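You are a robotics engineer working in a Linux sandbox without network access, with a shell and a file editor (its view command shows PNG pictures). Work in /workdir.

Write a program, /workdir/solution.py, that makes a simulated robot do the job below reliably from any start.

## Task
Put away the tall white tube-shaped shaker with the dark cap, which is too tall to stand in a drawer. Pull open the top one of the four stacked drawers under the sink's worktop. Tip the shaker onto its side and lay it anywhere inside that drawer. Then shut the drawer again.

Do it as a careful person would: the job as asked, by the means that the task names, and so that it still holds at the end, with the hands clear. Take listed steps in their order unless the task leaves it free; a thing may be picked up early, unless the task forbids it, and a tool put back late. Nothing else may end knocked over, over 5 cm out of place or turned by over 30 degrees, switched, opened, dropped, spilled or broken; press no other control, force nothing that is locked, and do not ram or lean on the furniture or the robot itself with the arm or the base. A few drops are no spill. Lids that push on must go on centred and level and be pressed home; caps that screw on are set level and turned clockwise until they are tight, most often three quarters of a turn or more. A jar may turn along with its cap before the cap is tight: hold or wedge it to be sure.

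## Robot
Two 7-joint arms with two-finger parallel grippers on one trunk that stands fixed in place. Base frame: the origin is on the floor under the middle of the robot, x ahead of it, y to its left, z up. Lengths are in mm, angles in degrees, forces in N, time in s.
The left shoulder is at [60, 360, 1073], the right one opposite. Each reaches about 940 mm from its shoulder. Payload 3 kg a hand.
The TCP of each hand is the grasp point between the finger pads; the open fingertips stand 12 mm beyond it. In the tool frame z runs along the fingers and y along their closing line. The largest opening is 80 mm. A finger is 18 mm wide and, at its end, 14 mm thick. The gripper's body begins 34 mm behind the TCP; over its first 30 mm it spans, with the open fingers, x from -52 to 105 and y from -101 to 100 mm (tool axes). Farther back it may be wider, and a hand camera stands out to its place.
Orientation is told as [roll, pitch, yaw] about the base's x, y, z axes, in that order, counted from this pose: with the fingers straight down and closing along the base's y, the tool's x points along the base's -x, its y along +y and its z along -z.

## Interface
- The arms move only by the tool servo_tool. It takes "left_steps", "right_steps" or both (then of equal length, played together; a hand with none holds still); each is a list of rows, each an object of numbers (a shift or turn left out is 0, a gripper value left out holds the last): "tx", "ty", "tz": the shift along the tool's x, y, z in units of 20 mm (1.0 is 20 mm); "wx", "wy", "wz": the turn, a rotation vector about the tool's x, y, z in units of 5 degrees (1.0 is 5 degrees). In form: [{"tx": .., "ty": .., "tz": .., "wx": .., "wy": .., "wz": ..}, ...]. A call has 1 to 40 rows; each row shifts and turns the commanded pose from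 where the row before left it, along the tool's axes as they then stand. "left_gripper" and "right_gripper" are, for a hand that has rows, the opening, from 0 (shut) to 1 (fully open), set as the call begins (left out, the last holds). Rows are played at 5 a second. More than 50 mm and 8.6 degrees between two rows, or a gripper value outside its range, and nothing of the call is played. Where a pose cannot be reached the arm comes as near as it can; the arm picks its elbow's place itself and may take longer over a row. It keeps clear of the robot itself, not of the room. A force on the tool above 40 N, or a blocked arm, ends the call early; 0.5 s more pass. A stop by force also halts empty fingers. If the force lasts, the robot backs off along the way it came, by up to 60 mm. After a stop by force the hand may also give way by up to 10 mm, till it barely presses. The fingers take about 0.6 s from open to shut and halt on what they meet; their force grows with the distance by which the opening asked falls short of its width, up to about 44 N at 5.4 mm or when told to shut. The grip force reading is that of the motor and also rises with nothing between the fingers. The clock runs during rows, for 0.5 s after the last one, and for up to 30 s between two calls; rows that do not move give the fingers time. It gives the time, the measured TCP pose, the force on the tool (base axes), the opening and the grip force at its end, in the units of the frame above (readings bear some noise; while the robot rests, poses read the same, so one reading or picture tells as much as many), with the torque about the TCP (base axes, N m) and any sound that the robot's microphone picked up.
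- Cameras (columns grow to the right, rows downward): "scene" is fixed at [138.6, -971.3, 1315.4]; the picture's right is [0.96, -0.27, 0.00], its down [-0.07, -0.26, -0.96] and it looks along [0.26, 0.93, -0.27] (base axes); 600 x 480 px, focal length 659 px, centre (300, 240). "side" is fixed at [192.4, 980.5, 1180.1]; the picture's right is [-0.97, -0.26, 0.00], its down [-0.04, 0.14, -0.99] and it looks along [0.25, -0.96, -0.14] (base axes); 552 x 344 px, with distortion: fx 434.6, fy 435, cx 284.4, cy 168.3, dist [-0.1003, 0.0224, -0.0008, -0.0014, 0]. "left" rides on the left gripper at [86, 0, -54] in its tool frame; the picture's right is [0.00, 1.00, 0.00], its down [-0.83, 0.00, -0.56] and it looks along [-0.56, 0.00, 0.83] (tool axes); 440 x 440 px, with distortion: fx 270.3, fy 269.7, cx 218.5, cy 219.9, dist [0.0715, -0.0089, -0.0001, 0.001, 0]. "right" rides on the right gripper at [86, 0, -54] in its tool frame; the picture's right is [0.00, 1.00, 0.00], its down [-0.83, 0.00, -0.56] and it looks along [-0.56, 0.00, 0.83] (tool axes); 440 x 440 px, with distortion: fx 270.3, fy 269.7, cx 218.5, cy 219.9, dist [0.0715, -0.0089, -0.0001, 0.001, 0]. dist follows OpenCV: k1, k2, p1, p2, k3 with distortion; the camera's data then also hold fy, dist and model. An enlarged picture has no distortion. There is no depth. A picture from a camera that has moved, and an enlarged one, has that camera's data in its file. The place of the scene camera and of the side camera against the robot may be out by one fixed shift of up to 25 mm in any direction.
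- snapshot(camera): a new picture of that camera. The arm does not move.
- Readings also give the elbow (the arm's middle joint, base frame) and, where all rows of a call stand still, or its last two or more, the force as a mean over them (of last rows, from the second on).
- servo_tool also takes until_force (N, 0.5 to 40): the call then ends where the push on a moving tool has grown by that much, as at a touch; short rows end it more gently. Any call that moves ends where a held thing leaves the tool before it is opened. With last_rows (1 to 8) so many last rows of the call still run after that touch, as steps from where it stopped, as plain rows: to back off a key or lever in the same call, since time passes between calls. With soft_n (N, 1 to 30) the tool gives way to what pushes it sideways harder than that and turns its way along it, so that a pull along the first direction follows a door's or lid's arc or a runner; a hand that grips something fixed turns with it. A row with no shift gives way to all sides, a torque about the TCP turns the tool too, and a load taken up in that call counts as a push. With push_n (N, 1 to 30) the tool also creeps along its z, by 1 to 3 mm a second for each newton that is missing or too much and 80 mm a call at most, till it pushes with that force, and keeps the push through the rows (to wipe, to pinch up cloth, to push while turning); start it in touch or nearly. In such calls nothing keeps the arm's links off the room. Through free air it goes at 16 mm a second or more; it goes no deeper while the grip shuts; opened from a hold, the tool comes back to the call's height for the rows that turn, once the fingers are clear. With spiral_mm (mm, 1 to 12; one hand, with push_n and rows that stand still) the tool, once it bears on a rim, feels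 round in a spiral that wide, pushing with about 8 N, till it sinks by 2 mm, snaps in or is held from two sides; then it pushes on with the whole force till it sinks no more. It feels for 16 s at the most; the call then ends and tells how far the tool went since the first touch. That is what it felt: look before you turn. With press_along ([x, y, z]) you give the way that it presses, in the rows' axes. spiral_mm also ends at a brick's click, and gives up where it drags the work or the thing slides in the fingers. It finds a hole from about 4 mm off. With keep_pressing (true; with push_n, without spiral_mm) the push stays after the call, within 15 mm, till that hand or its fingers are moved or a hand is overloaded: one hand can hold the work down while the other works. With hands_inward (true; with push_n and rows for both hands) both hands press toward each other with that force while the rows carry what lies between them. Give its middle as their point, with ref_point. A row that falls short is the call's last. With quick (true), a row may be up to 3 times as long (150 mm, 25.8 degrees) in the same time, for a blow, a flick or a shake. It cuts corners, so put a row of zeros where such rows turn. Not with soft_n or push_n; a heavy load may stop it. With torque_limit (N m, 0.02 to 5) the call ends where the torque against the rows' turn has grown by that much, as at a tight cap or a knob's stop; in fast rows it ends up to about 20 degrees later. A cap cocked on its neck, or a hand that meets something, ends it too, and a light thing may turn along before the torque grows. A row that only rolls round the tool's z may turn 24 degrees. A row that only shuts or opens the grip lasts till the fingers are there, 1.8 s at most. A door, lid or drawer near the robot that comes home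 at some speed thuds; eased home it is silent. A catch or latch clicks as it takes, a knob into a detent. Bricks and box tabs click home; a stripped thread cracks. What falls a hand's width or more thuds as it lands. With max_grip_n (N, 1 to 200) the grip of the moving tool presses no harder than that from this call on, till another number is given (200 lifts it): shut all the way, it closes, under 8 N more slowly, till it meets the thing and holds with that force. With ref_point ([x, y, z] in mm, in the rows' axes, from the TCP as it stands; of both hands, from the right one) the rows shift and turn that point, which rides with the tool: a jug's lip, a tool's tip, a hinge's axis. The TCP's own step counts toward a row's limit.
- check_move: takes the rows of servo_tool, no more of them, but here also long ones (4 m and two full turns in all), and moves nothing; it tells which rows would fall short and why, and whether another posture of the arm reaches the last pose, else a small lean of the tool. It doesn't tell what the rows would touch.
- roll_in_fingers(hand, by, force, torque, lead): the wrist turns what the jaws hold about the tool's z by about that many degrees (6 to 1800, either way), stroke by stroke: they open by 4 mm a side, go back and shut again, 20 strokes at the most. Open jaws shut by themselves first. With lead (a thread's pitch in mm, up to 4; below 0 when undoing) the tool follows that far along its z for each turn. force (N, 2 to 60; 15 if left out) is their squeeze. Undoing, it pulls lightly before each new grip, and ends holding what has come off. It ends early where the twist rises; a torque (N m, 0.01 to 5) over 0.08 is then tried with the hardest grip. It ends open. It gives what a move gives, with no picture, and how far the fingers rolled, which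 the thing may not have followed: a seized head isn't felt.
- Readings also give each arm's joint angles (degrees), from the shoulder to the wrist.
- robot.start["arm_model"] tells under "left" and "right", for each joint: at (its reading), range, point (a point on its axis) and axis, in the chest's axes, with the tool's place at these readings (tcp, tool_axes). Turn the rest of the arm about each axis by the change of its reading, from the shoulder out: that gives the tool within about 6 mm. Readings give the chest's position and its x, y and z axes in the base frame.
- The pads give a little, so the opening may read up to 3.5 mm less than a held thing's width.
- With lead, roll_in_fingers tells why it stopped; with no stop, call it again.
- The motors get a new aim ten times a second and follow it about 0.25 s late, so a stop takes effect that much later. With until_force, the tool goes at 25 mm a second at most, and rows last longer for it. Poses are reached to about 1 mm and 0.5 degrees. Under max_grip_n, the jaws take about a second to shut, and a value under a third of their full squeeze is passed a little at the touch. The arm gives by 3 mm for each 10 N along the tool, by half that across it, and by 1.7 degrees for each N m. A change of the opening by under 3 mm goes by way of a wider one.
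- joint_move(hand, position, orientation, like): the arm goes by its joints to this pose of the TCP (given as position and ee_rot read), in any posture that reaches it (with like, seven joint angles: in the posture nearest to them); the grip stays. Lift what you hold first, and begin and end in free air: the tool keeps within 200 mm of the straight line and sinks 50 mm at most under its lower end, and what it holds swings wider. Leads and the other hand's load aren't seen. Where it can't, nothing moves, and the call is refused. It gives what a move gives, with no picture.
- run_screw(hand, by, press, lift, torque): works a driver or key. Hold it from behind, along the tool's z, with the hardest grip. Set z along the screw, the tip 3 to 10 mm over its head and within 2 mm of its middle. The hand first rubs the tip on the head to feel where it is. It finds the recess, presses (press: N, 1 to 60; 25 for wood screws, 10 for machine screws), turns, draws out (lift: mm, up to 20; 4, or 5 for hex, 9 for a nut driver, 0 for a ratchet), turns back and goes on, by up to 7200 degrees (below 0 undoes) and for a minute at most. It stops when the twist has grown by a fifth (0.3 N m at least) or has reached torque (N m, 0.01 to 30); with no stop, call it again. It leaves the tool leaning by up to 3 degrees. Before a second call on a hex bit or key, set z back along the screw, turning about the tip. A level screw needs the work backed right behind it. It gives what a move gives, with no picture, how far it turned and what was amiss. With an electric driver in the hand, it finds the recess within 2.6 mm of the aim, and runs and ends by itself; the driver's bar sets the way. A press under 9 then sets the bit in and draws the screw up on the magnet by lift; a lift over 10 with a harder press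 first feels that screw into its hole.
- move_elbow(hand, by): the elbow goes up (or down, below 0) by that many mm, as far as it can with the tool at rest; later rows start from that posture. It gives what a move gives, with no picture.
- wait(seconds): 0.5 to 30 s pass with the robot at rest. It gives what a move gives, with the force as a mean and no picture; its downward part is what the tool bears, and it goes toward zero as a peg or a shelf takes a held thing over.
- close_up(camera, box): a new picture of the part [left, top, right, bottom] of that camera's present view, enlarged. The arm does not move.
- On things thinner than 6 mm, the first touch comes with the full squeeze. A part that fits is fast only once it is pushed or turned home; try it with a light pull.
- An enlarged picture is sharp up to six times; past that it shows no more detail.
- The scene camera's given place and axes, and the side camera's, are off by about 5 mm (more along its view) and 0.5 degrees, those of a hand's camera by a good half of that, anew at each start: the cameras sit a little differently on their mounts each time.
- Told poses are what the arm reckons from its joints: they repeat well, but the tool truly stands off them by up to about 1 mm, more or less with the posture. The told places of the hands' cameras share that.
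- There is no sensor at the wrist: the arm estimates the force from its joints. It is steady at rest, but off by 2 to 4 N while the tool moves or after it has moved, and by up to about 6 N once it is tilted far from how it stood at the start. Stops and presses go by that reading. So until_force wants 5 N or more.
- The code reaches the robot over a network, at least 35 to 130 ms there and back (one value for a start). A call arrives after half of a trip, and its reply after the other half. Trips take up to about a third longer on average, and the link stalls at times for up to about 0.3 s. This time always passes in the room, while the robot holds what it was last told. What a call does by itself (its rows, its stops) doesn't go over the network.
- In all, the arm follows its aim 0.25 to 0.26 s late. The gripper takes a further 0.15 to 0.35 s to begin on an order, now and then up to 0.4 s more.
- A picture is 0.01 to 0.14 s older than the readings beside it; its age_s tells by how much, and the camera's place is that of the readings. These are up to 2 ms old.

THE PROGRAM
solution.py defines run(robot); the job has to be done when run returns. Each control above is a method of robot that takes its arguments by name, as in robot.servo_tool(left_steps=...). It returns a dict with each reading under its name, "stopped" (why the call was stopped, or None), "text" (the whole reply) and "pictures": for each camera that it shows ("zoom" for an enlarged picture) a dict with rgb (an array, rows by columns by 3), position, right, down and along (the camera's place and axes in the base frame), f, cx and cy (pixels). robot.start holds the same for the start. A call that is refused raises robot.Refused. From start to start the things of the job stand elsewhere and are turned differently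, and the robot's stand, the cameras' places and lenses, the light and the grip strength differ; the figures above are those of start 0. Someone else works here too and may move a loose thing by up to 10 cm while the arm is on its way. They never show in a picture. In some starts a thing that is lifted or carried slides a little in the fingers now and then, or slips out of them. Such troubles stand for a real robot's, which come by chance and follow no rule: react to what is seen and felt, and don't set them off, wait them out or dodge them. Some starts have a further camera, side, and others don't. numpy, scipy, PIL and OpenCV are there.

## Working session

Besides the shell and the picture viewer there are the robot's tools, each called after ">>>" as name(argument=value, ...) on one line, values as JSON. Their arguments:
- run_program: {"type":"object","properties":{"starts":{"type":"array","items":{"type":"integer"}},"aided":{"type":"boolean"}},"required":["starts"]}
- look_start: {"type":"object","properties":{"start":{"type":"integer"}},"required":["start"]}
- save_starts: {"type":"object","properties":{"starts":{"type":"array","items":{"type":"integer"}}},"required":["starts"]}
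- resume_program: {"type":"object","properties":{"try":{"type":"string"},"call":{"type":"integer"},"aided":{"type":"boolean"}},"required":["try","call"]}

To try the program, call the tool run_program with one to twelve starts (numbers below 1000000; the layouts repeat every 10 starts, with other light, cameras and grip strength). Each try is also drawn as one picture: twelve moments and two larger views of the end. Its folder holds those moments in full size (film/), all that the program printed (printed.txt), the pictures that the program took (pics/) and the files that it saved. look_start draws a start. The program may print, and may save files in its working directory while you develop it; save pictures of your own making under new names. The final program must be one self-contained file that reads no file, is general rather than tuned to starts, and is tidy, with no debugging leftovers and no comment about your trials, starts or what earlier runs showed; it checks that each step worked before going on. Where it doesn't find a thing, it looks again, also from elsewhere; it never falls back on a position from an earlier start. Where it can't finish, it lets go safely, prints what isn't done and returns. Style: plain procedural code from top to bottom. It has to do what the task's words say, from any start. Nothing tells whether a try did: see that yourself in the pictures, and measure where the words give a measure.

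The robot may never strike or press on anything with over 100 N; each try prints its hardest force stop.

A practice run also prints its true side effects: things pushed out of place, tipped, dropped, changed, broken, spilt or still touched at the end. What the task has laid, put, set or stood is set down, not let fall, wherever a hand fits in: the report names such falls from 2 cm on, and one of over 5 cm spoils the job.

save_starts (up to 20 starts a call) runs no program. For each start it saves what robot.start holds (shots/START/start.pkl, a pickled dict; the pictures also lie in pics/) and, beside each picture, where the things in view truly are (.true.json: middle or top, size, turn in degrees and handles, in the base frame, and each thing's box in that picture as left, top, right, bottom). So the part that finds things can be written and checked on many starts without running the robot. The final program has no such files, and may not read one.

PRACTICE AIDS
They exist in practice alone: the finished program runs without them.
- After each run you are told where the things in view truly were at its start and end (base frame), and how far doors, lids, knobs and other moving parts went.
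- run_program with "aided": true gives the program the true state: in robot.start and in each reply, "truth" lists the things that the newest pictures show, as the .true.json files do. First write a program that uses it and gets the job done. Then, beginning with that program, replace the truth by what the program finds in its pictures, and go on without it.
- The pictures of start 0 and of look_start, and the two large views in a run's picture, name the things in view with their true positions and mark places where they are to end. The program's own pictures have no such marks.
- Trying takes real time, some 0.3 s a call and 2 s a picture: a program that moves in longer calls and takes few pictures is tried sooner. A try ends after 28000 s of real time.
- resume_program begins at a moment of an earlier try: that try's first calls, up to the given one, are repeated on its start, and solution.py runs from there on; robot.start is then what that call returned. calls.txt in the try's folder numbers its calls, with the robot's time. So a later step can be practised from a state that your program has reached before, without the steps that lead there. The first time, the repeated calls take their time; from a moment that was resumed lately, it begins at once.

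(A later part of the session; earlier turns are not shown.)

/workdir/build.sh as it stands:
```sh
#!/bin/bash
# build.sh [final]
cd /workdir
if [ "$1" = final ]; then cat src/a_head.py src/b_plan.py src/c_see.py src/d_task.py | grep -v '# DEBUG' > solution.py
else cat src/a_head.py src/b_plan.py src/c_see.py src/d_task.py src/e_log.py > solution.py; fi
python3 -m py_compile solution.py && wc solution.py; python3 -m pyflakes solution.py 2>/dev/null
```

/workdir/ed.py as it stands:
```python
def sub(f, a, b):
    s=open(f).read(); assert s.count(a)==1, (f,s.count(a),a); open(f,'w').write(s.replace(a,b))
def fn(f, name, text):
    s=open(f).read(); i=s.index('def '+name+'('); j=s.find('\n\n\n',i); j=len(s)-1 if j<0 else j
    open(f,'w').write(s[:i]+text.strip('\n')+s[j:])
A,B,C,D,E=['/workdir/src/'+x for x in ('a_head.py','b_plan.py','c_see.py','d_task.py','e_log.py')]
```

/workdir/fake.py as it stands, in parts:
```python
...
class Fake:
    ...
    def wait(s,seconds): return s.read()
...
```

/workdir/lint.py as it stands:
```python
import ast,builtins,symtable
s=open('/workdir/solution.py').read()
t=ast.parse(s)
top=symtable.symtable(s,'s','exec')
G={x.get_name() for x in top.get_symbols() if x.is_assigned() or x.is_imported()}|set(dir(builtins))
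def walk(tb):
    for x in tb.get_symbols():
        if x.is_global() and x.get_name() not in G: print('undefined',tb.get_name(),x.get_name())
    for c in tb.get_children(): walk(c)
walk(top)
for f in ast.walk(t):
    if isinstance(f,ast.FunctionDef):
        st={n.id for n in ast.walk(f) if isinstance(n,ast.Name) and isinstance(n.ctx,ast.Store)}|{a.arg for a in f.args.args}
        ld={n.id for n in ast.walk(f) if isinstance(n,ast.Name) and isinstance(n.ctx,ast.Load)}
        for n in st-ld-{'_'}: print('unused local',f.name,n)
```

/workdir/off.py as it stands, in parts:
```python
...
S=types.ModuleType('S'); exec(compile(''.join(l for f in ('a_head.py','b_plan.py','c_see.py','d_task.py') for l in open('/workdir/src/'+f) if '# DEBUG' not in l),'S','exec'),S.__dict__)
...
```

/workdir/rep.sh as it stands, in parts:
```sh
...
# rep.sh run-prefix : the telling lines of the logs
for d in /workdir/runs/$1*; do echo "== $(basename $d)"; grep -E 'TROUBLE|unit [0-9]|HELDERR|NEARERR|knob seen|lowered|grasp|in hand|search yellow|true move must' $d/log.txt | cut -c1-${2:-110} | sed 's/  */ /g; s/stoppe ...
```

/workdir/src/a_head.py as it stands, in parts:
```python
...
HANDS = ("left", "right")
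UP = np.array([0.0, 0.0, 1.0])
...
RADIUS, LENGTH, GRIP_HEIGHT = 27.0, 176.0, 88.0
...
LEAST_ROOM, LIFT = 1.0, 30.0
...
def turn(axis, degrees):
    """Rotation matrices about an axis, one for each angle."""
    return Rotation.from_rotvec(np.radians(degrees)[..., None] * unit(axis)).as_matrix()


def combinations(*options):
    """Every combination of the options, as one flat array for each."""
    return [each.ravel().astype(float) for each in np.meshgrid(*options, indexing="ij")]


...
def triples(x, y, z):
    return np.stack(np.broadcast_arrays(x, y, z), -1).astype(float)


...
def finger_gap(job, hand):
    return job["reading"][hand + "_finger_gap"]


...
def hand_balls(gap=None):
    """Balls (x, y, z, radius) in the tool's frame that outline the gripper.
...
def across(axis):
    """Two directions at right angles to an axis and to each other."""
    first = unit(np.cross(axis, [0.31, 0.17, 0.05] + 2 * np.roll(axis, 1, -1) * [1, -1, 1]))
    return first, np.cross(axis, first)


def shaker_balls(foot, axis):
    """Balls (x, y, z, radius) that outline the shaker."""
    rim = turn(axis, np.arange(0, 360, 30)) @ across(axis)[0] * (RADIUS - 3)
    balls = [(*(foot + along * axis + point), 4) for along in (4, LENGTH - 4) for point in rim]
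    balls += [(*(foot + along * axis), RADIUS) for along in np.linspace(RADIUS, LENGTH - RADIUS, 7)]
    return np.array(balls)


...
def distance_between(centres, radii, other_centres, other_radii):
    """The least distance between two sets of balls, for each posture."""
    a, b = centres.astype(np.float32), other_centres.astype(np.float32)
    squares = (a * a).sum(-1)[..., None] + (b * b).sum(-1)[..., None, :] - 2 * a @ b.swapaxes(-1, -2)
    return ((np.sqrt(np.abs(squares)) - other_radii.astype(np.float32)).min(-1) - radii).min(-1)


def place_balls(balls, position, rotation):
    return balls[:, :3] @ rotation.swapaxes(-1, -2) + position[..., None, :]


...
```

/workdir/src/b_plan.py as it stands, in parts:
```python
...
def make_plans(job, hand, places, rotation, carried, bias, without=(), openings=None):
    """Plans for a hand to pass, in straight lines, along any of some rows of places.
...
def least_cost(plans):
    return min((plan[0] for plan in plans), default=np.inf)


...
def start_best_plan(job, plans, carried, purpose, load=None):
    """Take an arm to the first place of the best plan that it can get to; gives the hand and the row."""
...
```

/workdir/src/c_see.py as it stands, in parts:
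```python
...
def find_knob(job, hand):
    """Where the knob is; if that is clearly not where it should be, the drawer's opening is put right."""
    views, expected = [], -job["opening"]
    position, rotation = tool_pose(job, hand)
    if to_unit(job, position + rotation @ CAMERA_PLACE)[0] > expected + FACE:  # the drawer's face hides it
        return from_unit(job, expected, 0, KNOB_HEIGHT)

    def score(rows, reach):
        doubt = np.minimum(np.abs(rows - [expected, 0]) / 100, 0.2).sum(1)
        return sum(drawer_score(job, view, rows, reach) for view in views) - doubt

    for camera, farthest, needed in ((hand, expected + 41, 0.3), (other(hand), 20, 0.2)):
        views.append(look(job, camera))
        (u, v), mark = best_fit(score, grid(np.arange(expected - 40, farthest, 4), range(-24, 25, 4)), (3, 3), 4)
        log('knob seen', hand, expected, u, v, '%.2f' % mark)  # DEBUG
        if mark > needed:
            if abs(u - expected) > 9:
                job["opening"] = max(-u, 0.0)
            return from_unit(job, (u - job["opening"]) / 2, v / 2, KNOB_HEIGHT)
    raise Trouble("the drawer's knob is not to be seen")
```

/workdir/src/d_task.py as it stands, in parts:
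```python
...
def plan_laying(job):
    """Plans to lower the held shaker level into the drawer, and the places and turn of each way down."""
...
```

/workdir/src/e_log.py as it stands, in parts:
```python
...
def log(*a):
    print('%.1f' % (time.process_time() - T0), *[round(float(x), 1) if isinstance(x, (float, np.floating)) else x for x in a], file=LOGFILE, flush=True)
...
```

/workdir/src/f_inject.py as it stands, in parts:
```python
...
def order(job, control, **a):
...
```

```bash
cd /workdir && python3 - <<'E'
from ed import *
fn(D,'go_above_shaker','''
def grips(shaker, leans):
    """Tool poses round the shaker that keep the gripper's body off it, and how much each is disliked."""
    foot, axis = shaker
    around, lean, height = combinations(range(0, 360, 10), leans, GRIP_HEIGHT + np.array([-10, 0, 15, 30]))
    ahead = turn(axis, around) @ across(axis)[0]
    rotation = triples(axis, np.cross(ahead, axis), ahead) @ turn([0, 1, 0], -lean)  # the camera faces the cap
    position = foot + height[:, None] * axis - 2 * ahead
    body, balls = hand_balls(), shaker_balls(foot, axis)
    clear = distance_between(place_balls(body, position, rotation), body[:, 3], balls[:, :3], balls[:, 3]) > LEAST_ROOM
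    return position[clear], rotation[clear], (np.abs(height - GRIP_HEIGHT) + np.abs(lean))[clear] / 3


def go_above_shaker(job):
    """Bring up the hand that can best take the shaker and lay it down; gives its way to the grip, and its turn."""
    carried, laying_cost, upright = hand_balls(80), {}, job["shaker"][1][2]
    for hand in HANDS:
        holding = {**job, "hand": hand, "shaker": None, "held": (triples(-GRIP_HEIGHT, 0, 0), triples(1, 0, 0))}
        laying_cost[hand] = min(least_cost(plan_laying(holding)[0]), 500)
    back, above = np.array([(110, 150 * upright), (110, 50 * upright), (110, 0), (50, 0), (0, 0), (0, LIFT)]).T
    for leans in ((0, 6, 12), (-22, -12, 20, 30)):
        position, rotation, bias = grips(job["shaker"], leans)
        places = position[:, None] - back[:, None] * rotation[:, None, :, 2] + above[:, None] * UP
        plans = [plan for hand in HANDS
                 for plan in make_plans(job, hand, places, rotation, carried, bias + laying_cost[hand], ["shaker"])]
        if least_cost(plans) < 500:
            break
    job["hand"], row = start_best_plan(job, plans, carried, "the shaker")
    log('grasp', job["hand"], 0, np.degrees(np.arcsin(-rotation[row][:, 2] @ job["shaker"][1])), (position[row] - job["shaker"][0]) @ job["shaker"][1], rotation[row][:, 2], laying_cost)  # DEBUG
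    return places[row, [0, 2, 3, 4]], rotation[row]
''')
E
python3 - <<'E'
from off import *
for ax in (np.array([0,0,1.]),np.array([0.6,0.8,0])):
  for leans in ((0,6,12),(-22,-12,20,30)):
    f=np.array([850.,100,910]); p,R,b=S.grips((f,ax),leans)
    import collections
    print(sorted(collections.Counter(zip(np.degrees(np.arcsin(-R[:,:,2]@ax)).round().tolist(),((p-f)@ax).round().tolist())).items()))
E
./build.sh
```

```text
[((0.0, 78.0), 36), ((0.0, 88.0), 36), ((0.0, 103.0), 36), ((0.0, 118.0), 36), ((6.0, 78.0), 36), ((6.0, 88.0), 36), ((6.0, 103.0), 36), ((6.0, 118.0), 36), ((12.0, 78.0), 36), ((12.0, 88.0), 36), ((12.0, 103.0), 36), ((12.0, 118.0), 36)]
[((-22.0, 78.0), 36), ((-22.0, 88.0), 36), ((-22.0, 103.0), 36), ((-22.0, 118.0), 36), ((-12.0, 78.0), 36), ((-12.0, 88.0), 36), ((-12.0, 103.0), 36), ((-12.0, 118.0), 36), ((20.0, 88.0), 36), ((20.0, 103.0), 36), ((20.0, 118.0), 36), ((30.0, 88.0), 36), ((30.0, 103.0), 36), ((30.0, 118.0), 36)]
[((-0.0, 78.0), 36), ((-0.0, 88.0), 36), ((-0.0, 103.0), 36), ((-0.0, 118.0), 36), ((6.0, 78.0), 36), ((6.0, 88.0), 36), ((6.0, 103.0), 36), ((6.0, 118.0), 36), ((12.0, 78.0), 36), ((12.0, 88.0), 36), ((12.0, 103.0), 36), ((12.0, 118.0), 36)]
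[((-22.0, 78.0), 36), ((-22.0, 88.0), 36), ((-22.0, 103.0), 36), ((-22.0, 118.0), 36), ((-12.0, 78.0), 36), ((-12.0, 88.0), 36), ((-12.0, 103.0), 36), ((-12.0, 118.0), 36), ((20.0, 88.0), 36), ((20.0, 103.0), 36), ((20.0, 118.0), 36), ((30.0, 88.0), 36), ((30.0, 103.0), 36), ((30.0, 118.0), 36)]
 1223  7932 61599 solution.py
```

>>> run_program(starts=[731558,200,644,1088,148,158,168,178,153,165], aided=true)

```text
start 731558: the program ran to its end; ended at 138 s after 89 calls; force stops 0; side effects: none; picture: runs/021_start731558/film.png
truly, at the start (base frame, mm): top sink unit drawer middle [705.0, -250.0, 778.0], slid to 0.0 (shut 0.0, open 475.0); garlic powder shaker middle [834.0, -139.0, 994.0], turned -39.0 degrees; lid middle [715.0, -205.0, 993.0], turned 45.0 degrees; garlic shaker flip lid middle [834.0, -140.0, 1084.0], turned to -0.0 degrees (shut 0.0, open 135.0); mustard jar middle [715.0, -205.0, 953.0], turned 45.0 degrees; garlic shaker cap middle [834.0, -139.0, 1071.0], turned -39.0 degrees
truly, at the end (base frame, mm): top sink unit drawer middle [705.0, -250.0, 778.0], slid to 0.2 (shut 0.0, open 475.0); garlic powder shaker middle [761.0, -120.0, 786.0], turned 90.0 degrees
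truly, parts that move: top sink unit drawer slides from 0 (shut) to 475 (open) mm: 0 at the start, 0 to 256 on the way, 0.2 at the end; garlic shaker flip lid turns from 0 (shut) to 135 (open) degrees: -0 at the start, -0 to -0 on the way, 0 at the end; second sink unit drawer slides from 0 (shut) to 475 (open) mm: 0 at the start, 0 to 0 on the way, 0 at the end; third sink unit drawer slides from 0 (shut) to 475 (open) mm: 0 at the start, 0 to 0 on the way, 0 at the end
The shaker lies in the top drawer, and the drawer is shut.

start 200: the program ran to its end; ended at 218 s after 134 calls; force stops 0; side effects: none; picture: runs/021_start200/film.png
truly, at the start (base frame, mm): top sink unit drawer middle [825.0, -29.0, 778.0], slid to 0.0 (shut 0.0, open 475.0); garlic powder shaker middle [731.0, 117.0, 994.0], turned 116.0 degrees; garlic shaker flip lid middle [732.0, 118.0, 1084.0], turned to -0.0 degrees (shut 0.0, open 135.0); garlic shaker cap middle [731.0, 117.0, 1071.0], turned 116.0 degrees; lid middle [800.0, -43.0, 993.0], turned 90.0 degrees; mustard jar middle [800.0, -43.0, 953.0], turned 90.0 degrees
truly, at the end (base frame, mm): top sink unit drawer middle [825.0, -29.0, 778.0], slid to 0.1 (shut 0.0, open 475.0); garlic powder shaker middle [759.0, -42.0, 787.0], turned -138.0 degrees
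truly, parts that move: top sink unit drawer slides from 0 (shut) to 475 (open) mm: 0 at the start, 0 to 300.7 on the way, 0.1 at the end; garlic shaker flip lid turns from 0 (shut) to 135 (open) degrees: -0 at the start, -0 to -0 on the way, -0 at the end; second sink unit drawer slides from 0 (shut) to 475 (open) mm: 0 at the start, 0 to 0 on the way, 0 at the end; third sink unit drawer slides from 0 (shut) to 475 (open) mm: 0 at the start, 0 to 0 on the way, 0 at the end
The shaker lies in the top drawer, and the drawer is shut.

start 644: the program ran to its end; ended at 228 s after 138 calls; force stops 0; side effects: none; picture: runs/021_start644/film.png
truly, at the start (base frame, mm): top sink unit drawer middle [775.0, -179.0, 778.0], slid to 0.0 (shut 0.0, open 475.0); garlic powder shaker middle [889.0, 70.0, 994.0], turned 36.0 degrees; garlic shaker flip lid middle [890.0, 69.0, 1084.0], turned to -0.0 degrees (shut 0.0, open 135.0); garlic shaker cap middle [889.0, 70.0, 1071.0], turned 36.0 degrees; lid middle [909.0, -280.0, 993.0], turned 90.0 degrees; mustard jar middle [909.0, -280.0, 953.0], turned 90.0 degrees
truly, at the end (base frame, mm): top sink unit drawer middle [775.0, -179.0, 778.0], slid to 0.0 (shut 0.0, open 475.0); garlic powder shaker middle [705.0, -282.0, 786.0], turned -41.0 degrees
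truly, parts that move: top sink unit drawer slides from 0 (shut) to 475 (open) mm: 0 at the start, 0 to 298.7 on the way, 0 at the end; garlic shaker flip lid turns from 0 (shut) to 135 (open) degrees: -0 at the start, -0 to -0 on the way, 0 at the end; second sink unit drawer slides from 0 (shut) to 475 (open) mm: 0 at the start, 0 to 0 on the way, 0 at the end; third sink unit drawer slides from 0 (shut) to 475 (open) mm: 0 at the start, 0 to 0 on the way, 0 at the end
The shaker lies in the top drawer, and the drawer is shut.

start 1088: the program ran to its end; ended at 137 s after 84 calls; force stops 0; side effects: none; picture: runs/021_start1088/film.png
truly, at the start (base frame, mm): top sink unit drawer middle [705.0, -250.0, 778.0], slid to 0.0 (shut 0.0, open 475.0); garlic powder shaker middle [834.0, -139.0, 994.0], turned -39.0 degrees; lid middle [715.0, -205.0, 993.0], turned 45.0 degrees; mustard jar middle [715.0, -205.0, 953.0], turned 45.0 degrees; garlic shaker flip lid middle [834.0, -140.0, 1084.0], turned to -0.0 degrees (shut 0.0, open 135.0); garlic shaker cap middle [834.0, -139.0, 1071.0], turned -39.0 degrees
truly, at the end (base frame, mm): top sink unit drawer middle [705.0, -250.0, 778.0], slid to 0.0 (shut 0.0, open 475.0); garlic powder shaker middle [756.0, -121.0, 786.0], turned 90.0 degrees
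truly, parts that move: top sink unit drawer slides from 0 (shut) to 475 (open) mm: 0 at the start, 0 to 254.1 on the way, 0 at the end; garlic shaker flip lid turns from 0 (shut) to 135 (open) degrees: -0 at the start, -0 to -0 on the way, 0 at the end; second sink unit drawer slides from 0 (shut) to 475 (open) mm: 0 at the start, 0 to 0 on the way, 0 at the end; third sink unit drawer slides from 0 (shut) to 475 (open) mm: 0 at the start, 0 to 0 on the way, 0 at the end
The shaker lies in the top drawer, and the drawer is shut.

start 148: the program ran to its end; ended at 138 s after 87 calls; force stops 0; side effects: none; picture: runs/021_start148/film.png
truly, at the start (base frame, mm): top sink unit drawer middle [705.0, -250.0, 778.0], slid to 0.0 (shut 0.0, open 475.0); garlic powder shaker middle [834.0, -139.0, 994.0], turned -39.0 degrees; lid middle [715.0, -204.0, 993.0], turned 45.0 degrees; mustard jar middle [715.0, -204.0, 953.0], turned 45.0 degrees; garlic shaker flip lid middle [834.0, -140.0, 1084.0], turned to -0.0 degrees (shut 0.0, open 135.0); garlic shaker cap middle [834.0, -139.0, 1071.0], turned -39.0 degrees
truly, at the end (base frame, mm): top sink unit drawer middle [705.0, -250.0, 778.0], slid to 0.0 (shut 0.0, open 475.0); garlic powder shaker middle [764.0, -120.0, 786.0], turned 90.0 degrees
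truly, parts that move: top sink unit drawer slides from 0 (shut) to 475 (open) mm: 0 at the start, 0 to 259.5 on the way, 0 at the end; garlic shaker flip lid turns from 0 (shut) to 135 (open) degrees: -0 at the start, -0 to -0 on the way, 0 at the end; second sink unit drawer slides from 0 (shut) to 475 (open) mm: 0 at the start, 0 to 0 on the way, 0 at the end; third sink unit drawer slides from 0 (shut) to 475 (open) mm: 0 at the start, 0 to 0 on the way, 0 at the end
The shaker lies in the top drawer, and the drawer is shut.

start 158: the program ran to its end; ended at 137 s after 84 calls; force stops 0; side effects: none; picture: runs/021_start158/film.png
truly, at the start (base frame, mm): top sink unit drawer middle [705.0, -250.0, 778.0], slid to 0.0 (shut 0.0, open 475.0); garlic powder shaker middle [834.0, -139.0, 994.0], turned -39.0 degrees; lid middle [715.0, -205.0, 993.0], turned 45.0 degrees; mustard jar middle [715.0, -205.0, 953.0], turned 45.0 degrees; garlic shaker flip lid middle [834.0, -140.0, 1084.0], turned to -0.0 degrees (shut 0.0, open 135.0); garlic shaker cap middle [834.0, -139.0, 1071.0], turned -39.0 degrees
truly, at the end (base frame, mm): top sink unit drawer middle [705.0, -250.0, 778.0], slid to 0.0 (shut 0.0, open 475.0); garlic powder shaker middle [755.0, -120.0, 786.0], turned 90.0 degrees
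truly, parts that move: top sink unit drawer slides from 0 (shut) to 475 (open) mm: 0 at the start, 0 to 252.2 on the way, 0 at the end; garlic shaker flip lid turns from 0 (shut) to 135 (open) degrees: -0 at the start, -0 to -0 on the way, 0 at the end; second sink unit drawer slides from 0 (shut) to 475 (open) mm: 0 at the start, 0 to 0 on the way, 0 at the end; third sink unit drawer slides from 0 (shut) to 475 (open) mm: 0 at the start, 0 to 0 on the way, 0 at the end
The shaker lies in the top drawer, and the drawer is shut.

start 168: the program ran to its end; ended at 143 s after 86 calls; force stops 0; side effects: none; picture: runs/021_start168/film.png
truly, at the start (base frame, mm): top sink unit drawer middle [705.0, -250.0, 778.0], slid to 0.0 (shut 0.0, open 475.0); garlic powder shaker middle [834.0, -139.0, 994.0], turned -39.0 degrees; lid middle [715.0, -205.0, 993.0], turned 45.0 degrees; mustard jar middle [715.0, -205.0, 953.0], turned 45.0 degrees; garlic shaker flip lid middle [834.0, -140.0, 1084.0], turned to -0.0 degrees (shut 0.0, open 135.0); garlic shaker cap middle [834.0, -139.0, 1071.0], turned -39.0 degrees
truly, at the end (base frame, mm): top sink unit drawer middle [705.0, -250.0, 778.0], slid to 0.0 (shut 0.0, open 475.0); garlic powder shaker middle [759.0, -121.0, 786.0], turned 90.0 degrees
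truly, parts that move: top sink unit drawer slides from 0 (shut) to 475 (open) mm: 0 at the start, 0 to 256.9 on the way, 0 at the end; garlic shaker flip lid turns from 0 (shut) to 135 (open) degrees: -0 at the start, -0 to -0 on the way, 0 at the end; second sink unit drawer slides from 0 (shut) to 475 (open) mm: 0 at the start, 0 to 0 on the way, 0 at the end; third sink unit drawer slides from 0 (shut) to 475 (open) mm: 0 at the start, 0 to 0 on the way, 0 at the end
The shaker lies in the top drawer, and the drawer is shut.

start 178: the program ran to its end; ended at 142 s after 91 calls; force stops 0; side effects: none; picture: runs/021_start178/film.png
truly, at the start (base frame, mm): top sink unit drawer middle [705.0, -250.0, 778.0], slid to 0.0 (shut 0.0, open 475.0); garlic powder shaker middle [834.0, -139.0, 994.0], turned -39.0 degrees; lid middle [715.0, -205.0, 993.0], turned 45.0 degrees; mustard jar middle [715.0, -205.0, 953.0], turned 45.0 degrees; garlic shaker flip lid middle [834.0, -140.0, 1084.0], turned to -0.0 degrees (shut 0.0, open 135.0); garlic shaker cap middle [834.0, -139.0, 1071.0], turned -39.0 degrees
truly, at the end (base frame, mm): top sink unit drawer middle [704.0, -250.0, 778.0], slid to 0.5 (shut 0.0, open 475.0); garlic powder shaker middle [718.0, -151.0, 786.0], turned 90.0 degrees
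truly, parts that move: top sink unit drawer slides from 0 (shut) to 475 (open) mm: 0 at the start, 0 to 253.7 on the way, 0.5 at the end; garlic shaker flip lid turns from 0 (shut) to 135 (open) degrees: -0 at the start, -0 to -0 on the way, 0 at the end; second sink unit drawer slides from 0 (shut) to 475 (open) mm: 0 at the start, 0 to 0 on the way, 0 at the end; third sink unit drawer slides from 0 (shut) to 475 (open) mm: 0 at the start, 0 to 0 on the way, 0 at the end
The shaker lies in the top drawer, and the drawer is shut.

start 153: the program ran to its end; ended at 214 s after 128 calls; force stops 0; side effects: none; picture: runs/021_start153/film.png
truly, at the start (base frame, mm): top sink unit drawer middle [725.0, -129.0, 778.0], slid to 0.0 (shut 0.0, open 475.0); garlic powder shaker middle [856.0, 213.0, 994.0], turned 70.0 degrees; garlic shaker flip lid middle [857.0, 213.0, 1084.0], turned to -0.0 degrees (shut 0.0, open 135.0); garlic shaker cap middle [856.0, 213.0, 1071.0], turned 70.0 degrees
truly, at the end (base frame, mm): top sink unit drawer middle [725.0, -129.0, 778.0], slid to 0.1 (shut 0.0, open 475.0); garlic powder shaker middle [653.0, -225.0, 786.0], turned 141.0 degrees
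truly, parts that move: top sink unit drawer slides from 0 (shut) to 475 (open) mm: 0 at the start, 0 to 300 on the way, 0.1 at the end; garlic shaker flip lid turns from 0 (shut) to 135 (open) degrees: -0 at the start, -0 to -0 on the way, 0 at the end; second sink unit drawer slides from 0 (shut) to 475 (open) mm: 0 at the start, 0 to 0 on the way, 0 at the end; third sink unit drawer slides from 0 (shut) to 475 (open) mm: 0 at the start, 0 to 0 on the way, 0 at the end; tap lever turns from 0 (shut) to 40 (open) degrees: -0 at the start, -0 to -0 on the way, -0 at the end; tap spout turns from 0 (shut) to 60 (open) degrees: 0 at the start, 0 to 0 on the way, 0 at the end
The shaker lies in the top drawer, and the drawer is shut.

start 165: the program ran to its end; ended at 139 s after 79 calls; force stops 0; side effects: none; picture: runs/021_start165/film.png
truly, at the start (base frame, mm): top sink unit drawer middle [851.0, 669.0, 778.0], slid to 0.0 (shut 0.0, open 475.0); garlic powder shaker middle [767.0, 795.0, 994.0], turned 78.0 degrees
truly, at the end (base frame, mm): top sink unit drawer middle [851.0, 669.0, 778.0], slid to 0.0 (shut 0.0, open 475.0); garlic powder shaker middle [807.0, 632.0, 786.0], turned -89.0 degrees
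truly, parts that move: top sink unit drawer slides from 0 (shut) to 475 (open) mm: 0 at the start, 0 to 298.7 on the way, 0 at the end; garlic shaker flip lid turns from 0 (shut) to 135 (open) degrees: -0 at the start, -0 to -0 on the way, -0 at the end; second sink unit drawer slides from 0 (shut) to 475 (open) mm: 0 at the start, 0 to 0 on the way, 0 at the end; third sink unit drawer slides from 0 (shut) to 475 (open) mm: 0 at the start, 0 to 0 on the way, 0 at the end; tap lever turns from 0 (shut) to 40 (open) degrees: -0 at the start, -0 to -0 on the way, -0 at the end
The shaker lies in the top drawer, and the drawer is shut.
```

```bash
cd /workdir && for d in runs/021*; do echo "== $d"; grep -E 'TROUBLE|HELDERR|lowered|grasp|in hand|knob seen' $d/log.txt | cut -c1-120 | sed 's/  */ /g; s/stopped in row.*//; s/{.left.*//' | cut -d' ' -f2- | tr '\n' ';' | sed 's/knob seen/K/g'; echo; done; grep -E "max_grip_n': 200" -A3 runs/021_start200/log.txt | cut -c1-220; cut -c1-60 runs/019_start644/calls.txt | tr '\n' ';' | sed 's/ s joint_move/J/g; s/ s servo_tool/S/g; s/ s snapshot/P/g'
```

```text
== runs/021_start1088
K left -0.0 -0.4 -1.0 0.63;K left -254.3 -260.8 1.0 0.50;grasp right 0 12.0 118.0 [ 0.4 0.9 -0.2] ;in hand [118.2 3.5 0. ] [117.1 2.4 -0.8] 1.03;true held [-115.5 -0.5 27.1] [ 97.8 0.3 -20.8] HELDERR 2.3;in hand [117.1 3.5 0. ] [116.5 2.4 2.1] 1.38;true held [-114.7 0.1 29.4] [ 97.5 0. -22.1] HELDERR 2.4;lowered [-0.1 0.5 0.3] [-98.7 100.3 789.7] ;K left -254.3 -256.9 0.6 0.69;K left 0.2 -2.4 0.0 0.76;
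== runs/021_start148
K left -0.0 -1.6 -4.5 0.68;K left -259.3 -264.7 -6.0 0.60;grasp right 0 12.0 118.0 [ 0.4 0.9 -0.2] ;in hand [118. 3.5 0. ] [122.8 2.3 1.5] 0.83;true held [-115. -0.3 28.9] [ 97.8 0.1 -21. ] HELDERR 5.3;in hand [122.8 3.5 0. ] [118.6 3.7 -0.8] 1.48;true held [-114.1 0.1 28.9] [ 97.8 0.1 -20.6] HELDERR 2.2;lowered [-0.6 0.3 1.2] [-99.9 99.7 790.5] ;K left -259.3 -259.3 -5.6 0.62;K left 0.4 -2.3 -4.3 0.64;
== runs/021_start153
K left -0.0 0.9 -0.4 0.72;K left -149.0 -148.4 0.0 0.97;K left -149.0 -149.1 0.0 1.05;K left -299.6 -296.9 0.2 0.56;grasp left 0 0.0 88.0 [0.8 0.6 0. ] ;in hand [88.7 3.5 0. ] [90.6 3.4 -2.6] 1.34;true held [-88.4 0.8 2. ] [100. 0.2 0.7] HELDERR 5.4;in hand [90.6 3.5 0. ] [88.4 3. 3.5] 1.62;true held [-90.1 -0.4 7.7] [100. -0. -2.5] HELDERR 4.2;lowered [ 0.7 -0.5 2.6] [-128.9 -100.5 793. ] ;K left -299.6 -300.1 -0.5 0.53;K left -152.1 -153.3 -0.4 1.08;K left -152.1 -151.9 -0.1 0.95;K left 0.6 0.4 -0.7 0.75;
== runs/021_start158
K left -0.0 -0.9 1.1 0.71;K left -252.3 -256.9 1.5 0.75;grasp right 0 12.0 118.0 [ 0.4 0.9 -0.2] ;in hand [117.9 3.5 0. ] [117.2 2.7 -0.8] 0.93;true held [-114.2 -0.4 29.1] [ 97.8 0.1 -21. ] HELDERR 3.5;in hand [117.2 3.5 0. ] [116.2 4.7 -0.8] 1.23;true held [-114.9 1.9 28.3] [ 97.8 -0.8 -20.9] HELDERR 3.6;lowered [ 0.1 -0.2 1.1] [-98.1 100. 790.8] ;K left -252.3 -253.7 1.1 0.69;K left -0.3 -1.6 1.6 0.72;
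== runs/021_start165
K left -0.0 0.5 -3.5 0.79;K left -298.7 -298.7 -2.5 0.81;grasp left 0 0.0 88.0 [0.3 1. 0. ] ;in hand [87.6 3.5 0. ] [86.5 2.9 0.5] 1.45;true held [-87.6 -0.1 1.4] [100. -0. -0.] HELDERR 2.4;in hand [86.5 3.5 0. ] [87.5 3.3 0.4] 1.54;true held [-87.6 -0.1 1. ] [100. -0. 0.6] HELDERR 3.6;lowered [ 0.6 -0. -1.9] [-132.3 -0.4 788. ] ;K left -298.7 -299.1 -3.4 0.81;K left 0.0 0.3 -4.6 0.77;
== runs/021_start168
K left -0.0 -4.4 -0.6 0.31;K left -256.5 -251.6 0.1 0.56;grasp right 0 12.0 118.0 [ 0.4 0.9 -0.2] ;in hand [118.1 3.5 0. ] [116.2 2.3 -1.3] 0.73;true held [-115.7 0.5 27.2] [ 97.9 -0.2 -20.3] HELDERR 4.5;in hand [116.2 3.5 0. ] [115.9 4.1 -0.5] 1.49;true held [-115.2 0.2 27.2] [ 97.9 0.1 -20.4] HELDERR 3.9;lowered [-0. 1.8 0.7] [-101.9 101.3 790. ] ;K left -256.5 -258.8 -0.5 0.59;K left 0.6 1.3 -3.8 0.66;
== runs/021_start178
K left -0.0 -4.5 -1.0 0.51;K left -255.3 -260.0 1.5 0.69;grasp right 0 12.0 118.0 [ 0.4 0.9 -0.2] ;in hand [117.6 3.5 0. ] [124.4 2.9 2.1] 0.69;true held [-114.6 -1.6 27.7] [ 97.9 1.4 -20.4] HELDERR 7.7;in hand [124.4 3.5 0. ] [112.9 3.2 -4.6] 1.28;true held [-114.5 -1.3 29.6] [ 97.6 0.9 -21.8] HELDERR 8.8;in hand [112.9 3.5 0. ] [113.2 2.3 -0.1] 1.40;true held [-113.7 -1.2 31.8] [ 97.3 1. -22.9] HELDERR 11.3;lowered [-0.6 0.6 1. ] [-102.2 50. 791.2] ;K left -255.3 -255.9 0.8 0.59;K left 0.1 -0.1 0.1 0.63;
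== runs/021_start200
K left -0.0 -0.7 0.0 0.81;K left -147.9 -149.5 -0.1 0.80;K left -147.9 -151.4 -1.7 0.81;K left -299.4 -302.6 -0.9 0.80;grasp left 0 0.0 88.0 [0.9 0.4 0. ] ;in hand [87.7 3.5 0. ] [85.5 2.5 -0. ] 1.64;true held [-88. 0.2 2.3] [100. -0. -0.] HELDERR 2.6;in hand [85.5 3.5 0. ] [93.5 1.8 -1.8] 1.25;true held [-93.9 -0.1 3.3] [100. -0.1 -0.2] HELDERR 4.6;in hand [93.5 3.5 0. ] [94.5 2.5 -0.6] 1.34;true held [-93.1 0.2 3.9] [100. -0.2 -0.3] HELDERR 5.7;lowered [-0.7 -0.4 2.4] [-134.1 -0.4 791.2] ;K left -299.4 -303.4 -1.4 0.74;K left -150.9 -155.5 -1.2 0.86;K left -150.9 -154.8 -1.2 0.85;K left 1.2 -2.0 -1.1 0.69;
== runs/021_start644
K left -0.0 -3.2 2.6 0.68;K left -149.8 -152.9 2.0 0.91;K left -149.8 -154.8 4.6 0.92;K left -298.6 -302.9 2.6 0.90;grasp left 0 0.0 88.0 [0.8 0.6 0. ] ;in hand [88.1 3.5 0. ] [86. 1.3 0.2] 1.45;true held [-88.7 -1.3 1.1] [100. 1.2 1. ] HELDERR 3.4;in hand [86. 3.5 0. ] [92.6 2.3 -2.1] 1.22;true held [-92.5 0.8 3.8] [100. -0.5 -0.3] HELDERR 4.7;in hand [92.6 3.5 0. ] [91.9 2.3 0.2] 1.24;true held [-91.7 0.2 4.1] [100. -0.2 -0.6] HELDERR 4.6;lowered [ 0.2 -0.1 1. ] [-130.4 -100.1 790.3] ;K left -298.6 -303.1 2.8 0.95;K left -150.3 -155.0 3.0 0.83;K left -150.3 -154.6 2.0 0.92;K left 0.4 -4.4 2.5 0.65;
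== runs/021_start731558
K left -0.0 -3.8 -1.8 0.59;K left -256.3 -258.2 -1.3 0.71;grasp right 0 12.0 118.0 [ 0.4 0.9 -0.2] ;in hand [118.7 3.5 0. ] [117.7 2.4 0. ] 0.90;true held [-115.2 -1.6 28. ] [ 97.8 0.2 -20.8] HELDERR 2.1;in hand [117.7 3.5 0. ] [119.3 3.8 1.6] 1.40;true held [-115.5 0.5 28.2] [ 97.8 0.2 -20.8] HELDERR 3.6;lowered [ 0.4 -0.1 0.5] [-98. 100.2 789.9] ;K left -256.3 -260.2 -1.3 0.71;K left 0.8 -7.4 -0.8 0.64;
12.4    105.6 servo_tool left {'left_steps': 7, 'left_gripper': 0.0, 'max_grip_n': 200} [729.2 116.  997.7] gap 52.8 44.2 [0.6, 0.5, -2.5] 
12.4    106.9 servo_tool left {'left_steps': 4} [ 728.8  116.2 1028. ] gap 52.8 43.6 [1.1, 2.2, -4.1] 
12.4    true move garlic powder shaker [731.0, 117.0, 994.0] [731.0, 117.0, 1024.0] 0
12.4 picture 21 left
1 3.9J;2 5.4J;3 7.4J;4 7.5P;5 7.6P;6 10.0J;7 11.5J;8 11.6P;9 11.7P;10 14.2J;11 15.7J;12 16.9J;13 18.1J;14 19.2J;15 20.4J;16 22.8S;17 22.8P;18 24.0S;19 26.1S;20 29.9S;21 32.6S;22 34.9S;23 37.7S;24 39.0S;25 39.1P;26 41.5S;27 42.8J;28 44.6J;29 45.6J;30 47.3J;31 48.7J;32 50.7J;33 53.0J;34 55.1J;35 56.3J;36 58.2J;37 59.8J;38 61.4J;39 64.1S;40 64.2P;41 65.2S;42 67.9S;43 70.8S;44 73.6S;45 75.9S;46 78.7S;47 80.0S;48 80.0P;49 82.3S;50 83.8J;51 85.0J;52 86.4J;53 87.8J;54 89.5J;55 89.5P;56 89.7P;57 94.1J;58 95.6J;59 97.2J;60 98.8J;61 98.9P;62 99.0P;63 102.4S;64 102.4P;65 102.6P;66 104.5S;67 104.6P;68 104.7P;69 106.6S;70 109.0S;71 110.3S;72 110.3P;73 110.4P;74 114.3J;75 115.5J;76 117.5J;77 118.8J;78 120.6J;79 121.6J;80 121.7P;81 121.7P;82 125.7J;83 127.1J;84 128.4J;85 129.5J;86 129.6P;87 129.6P;88 133.0J;89 134.0J;90 135.1J;91 136.1J;92 136.2P;93 136.2P;94 144.3S;95 147.2S;96 149.5S;97 153.2S;98 153.3P;99 153.4P;100 156.5J;101 158.1J;102 159.8J;103 162.7J;104 164.4J;105 165.8J;106 166.8J;107 167.8J;108 170.2S;109 170.2P;110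 171.0S;111 173.0S;112 176.5S;113 179.5S;114 181.8S;115 184.6S;116 185.9S;117 186.0P;118 188.4S;119 190.0J;120 191.2J;121 193.5J;122 195.1J;123 196.6J;124 199.4J;125 200.8J;126 202.3J;127 203.7J;128 205.0J;129 206.0J;130 207.1J;131 208.1J;132 211.1S;133 211.1P;134 212.1S;135 214.1S;136 217.6S;137 220.3S;138 223.1S;139 225.9S;140 227.2S;141 227.2P;142 229.7S;143 232.0J;144 233.9J;145 235.3J;146 236.7J;147 237.9J;148 239.0J;149 241.4J;
```

```bash
cd /workdir && cat > solution.py <<'E'
def run(robot):
    print(robot.start["text"]); print(robot.start["stopped"])
    r = robot.wait(seconds=1); print(r["text"])
E
```

```text
(no output)
```

>>> resume_program(try="019_start200", call=69)

```text
start 200: the program ran to its end; ended at 109 s after 1 calls; force stops 0; side effects: garlic shaker is still touched; picture: runs/022_start200/film.png
truly, at the start (base frame, mm): top sink unit drawer middle [825.0, -29.0, 778.0], slid to 0.0 (shut 0.0, open 475.0); garlic powder shaker middle [731.0, 117.0, 994.0], turned 116.0 degrees; garlic shaker flip lid middle [732.0, 118.0, 1084.0], turned to -0.0 degrees (shut 0.0, open 135.0); garlic shaker cap middle [731.0, 117.0, 1071.0], turned 116.0 degrees; lid middle [800.0, -43.0, 993.0], turned 90.0 degrees; mustard jar middle [800.0, -43.0, 953.0], turned 90.0 degrees
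truly, at the end (base frame, mm): top sink unit drawer middle [525.0, -29.0, 778.0], slid to 300.4 (shut 0.0, open 475.0); garlic powder shaker middle [731.0, 116.0, 1023.0], turned 116.0 degrees; top sink unit drawer inside top [591.0, -29.0, 760.0], turned -90.0 degrees; garlic shaker cap middle [730.0, 118.0, 1099.0], turned 116.0 degrees; garlic shaker flip lid middle [731.0, 119.0, 1112.0], turned to -0.0 degrees (shut 0.0, open 135.0); lid middle [800.0, -43.0, 993.0], turned 90.0 degrees; mustard jar middle [800.0, -43.0, 953.0], turned 90.0 degrees; second sink unit drawer middle [825.0, -29.0, 634.0], slid to 0.0 (shut 0.0, open 475.0)
truly, parts that move: top sink unit drawer slides from 0 (shut) to 475 (open) mm: 0 at the start, 0 to 300.4 on the way, 300.4 at the end; garlic shaker flip lid turns from 0 (shut) to 135 (open) degrees: -0 at the start, -0 to -0 on the way, -0 at the end; second sink unit drawer slides from 0 (shut) to 475 (open) mm: 0 at the start, 0 to 0 on the way, 0 at the end; third sink unit drawer slides from 0 (shut) to 475 (open) mm: 0 at the start, 0 to 0 on the way, 0 at the end
time: 107.7
left_position: [730.2, 116.4, 1027.2]
left_ee_rot: [-107.8, 90.0, 86.3]
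left_ft_force: [1.0, 1.3, -1.9]
left_moment: [0.05, -0.15, -0.38]
left_finger_gap: 53.4
left_gripper_force: 0.0
left_joint angles: [39.1, 24.0, -11.6, 113.6, -126.7, 57.3, -29.7]
left_elbow: [228.0, 245.1, 1328.8]
right_position: [417.9, -349.7, 1322.9]
right_ee_rot: [28.2, -24.8, 15.1]
right_ft_force: [-1.9, 1.1, -1.2]
right_moment: [0.01, -0.16, 0.04]
right_finger_gap: 80.0
right_gripper_force: 0.1
right_joint angles: [9.3, -42.6, -16.7, 126.4, 23.7, 82.8, -26.3]
right_elbow: [-89.9, -408.0, 1359.1]
left joints allow a turn about the tool's z of: [180.0, -150.0]
chest position: [-0.0, 0.1, 1073.0]
chest axes: [[1.0, 0.0, 0.0], [0.0, 1.0, 0.0], [0.0, 0.0, 1.0]]
None
time: 109.2
left_position: [730.1, 116.1, 1027.1]
left_ee_rot: [-113.6, 90.0, 80.5]
left_ft_force: [0.1, 0.5, -1.9]
left_mean force: [0.35, 0.86, -1.93]
left_moment: [0.03, -0.15, -0.43]
left_finger_gap: 52.0
left_gripper_force: 45.0
left_joint angles: [39.1, 24.0, -11.6, 113.6, -126.7, 57.3, -29.7]
left_elbow: [228.0, 245.1, 1328.8]
right_position: [417.8, -349.7, 1322.9]
right_ee_rot: [28.2, -24.8, 15.1]
right_ft_force: [-2.0, 0.5, -1.0]
right_mean force: [-2.06, 0.62, -1.13]
right_moment: [0.07, -0.21, -0.05]
right_finger_gap: 80.0
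right_gripper_force: 0.0
right_joint angles: [9.2, -42.6, -16.7, 126.4, 23.7, 82.8, -26.3]
right_elbow: [-89.9, -408.0, 1359.1]
chest position: [-0.0, 0.1, 1073.0]
chest axes: [[1.0, 0.0, 0.0], [0.0, 1.0, 0.0], [0.0, 0.0, 1.0]]
```

```bash
cd /workdir && ./build.sh final; python3 lint.py; awk 'length>120' solution.py
```

```text
 1162  7473 57772 solution.py
```

```bash
cd /workdir && python3 - <<'E'
from ed import *
fn(B,'is_gripping','''
def is_gripping(job, hand, width):
    """Whether the fingers press on something of this width; if they are on it but slack, they are read again."""
    force = hand + "_gripper_force"
    if abs(finger_gap(job, hand) - width) < 8 and job["reading"][force] <= 8:
        order(job, "wait", seconds=1)
    return abs(finger_gap(job, hand) - width) < 8 and job["reading"][force] > 8
''')
E
cat inj.sh; cat src/f_inject.py
```

```text
#!/bin/bash
cd /workdir; ./build.sh; python3 -c "
import sys; open('solution.py','a').write(open('src/f_inject.py').read() % sys.argv[1])" "$1"; python3 -m py_compile solution.py

FAULTS = %s
import os
KEY = [None]
_run, _order, _survey, _lower, _find_held = run, order, survey, lower_and_release, find_held_shaker
STATE = {"legs": 0, "done": False}
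def run(robot):
    n = int(os.getcwd().split("start")[-1]) if "start" in os.getcwd() else int(abs(robot.start["left_position"][0] * 10))
    KEY[0] = FAULTS[n %% len(FAULTS)]
    print("fault", KEY[0], os.getcwd())
    _run(robot)
def drop(job):
    STATE["done"] = True; log("INJECT drop", to_unit(job, tool_pose(job, job["hand"])[0]), 100 * tool_pose(job, job["hand"])[1] @ job["held"][1])
    set_fingers(job, job["hand"], 66); set_fingers(job, job["hand"], 0)
def order(job, control, **a):
    kind, value = KEY[0]
    if kind == "knob" and not STATE["done"] and a.get("soft_n") == 8 and (job["opening"] > 100) == bool(value):
        STATE["done"] = True; key = job["hand"] + "_steps"; rows = a[key]; log("INJECT knob")
        _order(job, control, **{**a, key: rows[:len(rows) // 2]}); set_fingers(job, job["hand"], 50)
        if not value:
            _order(job, control, **{**a, key: rows[len(rows) // 2:]}); return set_fingers(job, job["hand"], 0)
        return None
    stopped = _order(job, control, **a)
    if kind == "leg" and control == "joint_move" and job["held"] and not STATE["done"]:
        if (tool_pose(job, job["hand"])[1] @ job["held"][1])[2] < value:
            drop(job)
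    return stopped
def survey(job):
    _survey(job)
    kind, value = KEY[0]
    if kind == "moved" and job["opening"] > 100 and not STATE["done"]:
        STATE["done"] = True; log("INJECT moved")
        job["shaker"] = (job["shaker"][0] + turn(UP, job["heading"]) @ [*value, 0], job["shaker"][1])
def lower_and_release(job, places, rotation):
    kind, value = KEY[0]
    if kind == "descent" and not STATE["done"]:
        glide(job, job["hand"], [(p, rotation) for p in places[:value]]); drop(job)
        glide(job, job["hand"], [(p, rotation) for p in places[:value][::-1]])
    _lower(job, places, rotation)
```

```bash
cd /workdir && ./inj.sh '[("leg",1.01),("leg",0.9),("moved",(40,-70)),("leg",0.5),("descent",2),("leg",1.01),("leg",0.2)]'
```

```text
 1227  7969 61847 solution.py
```

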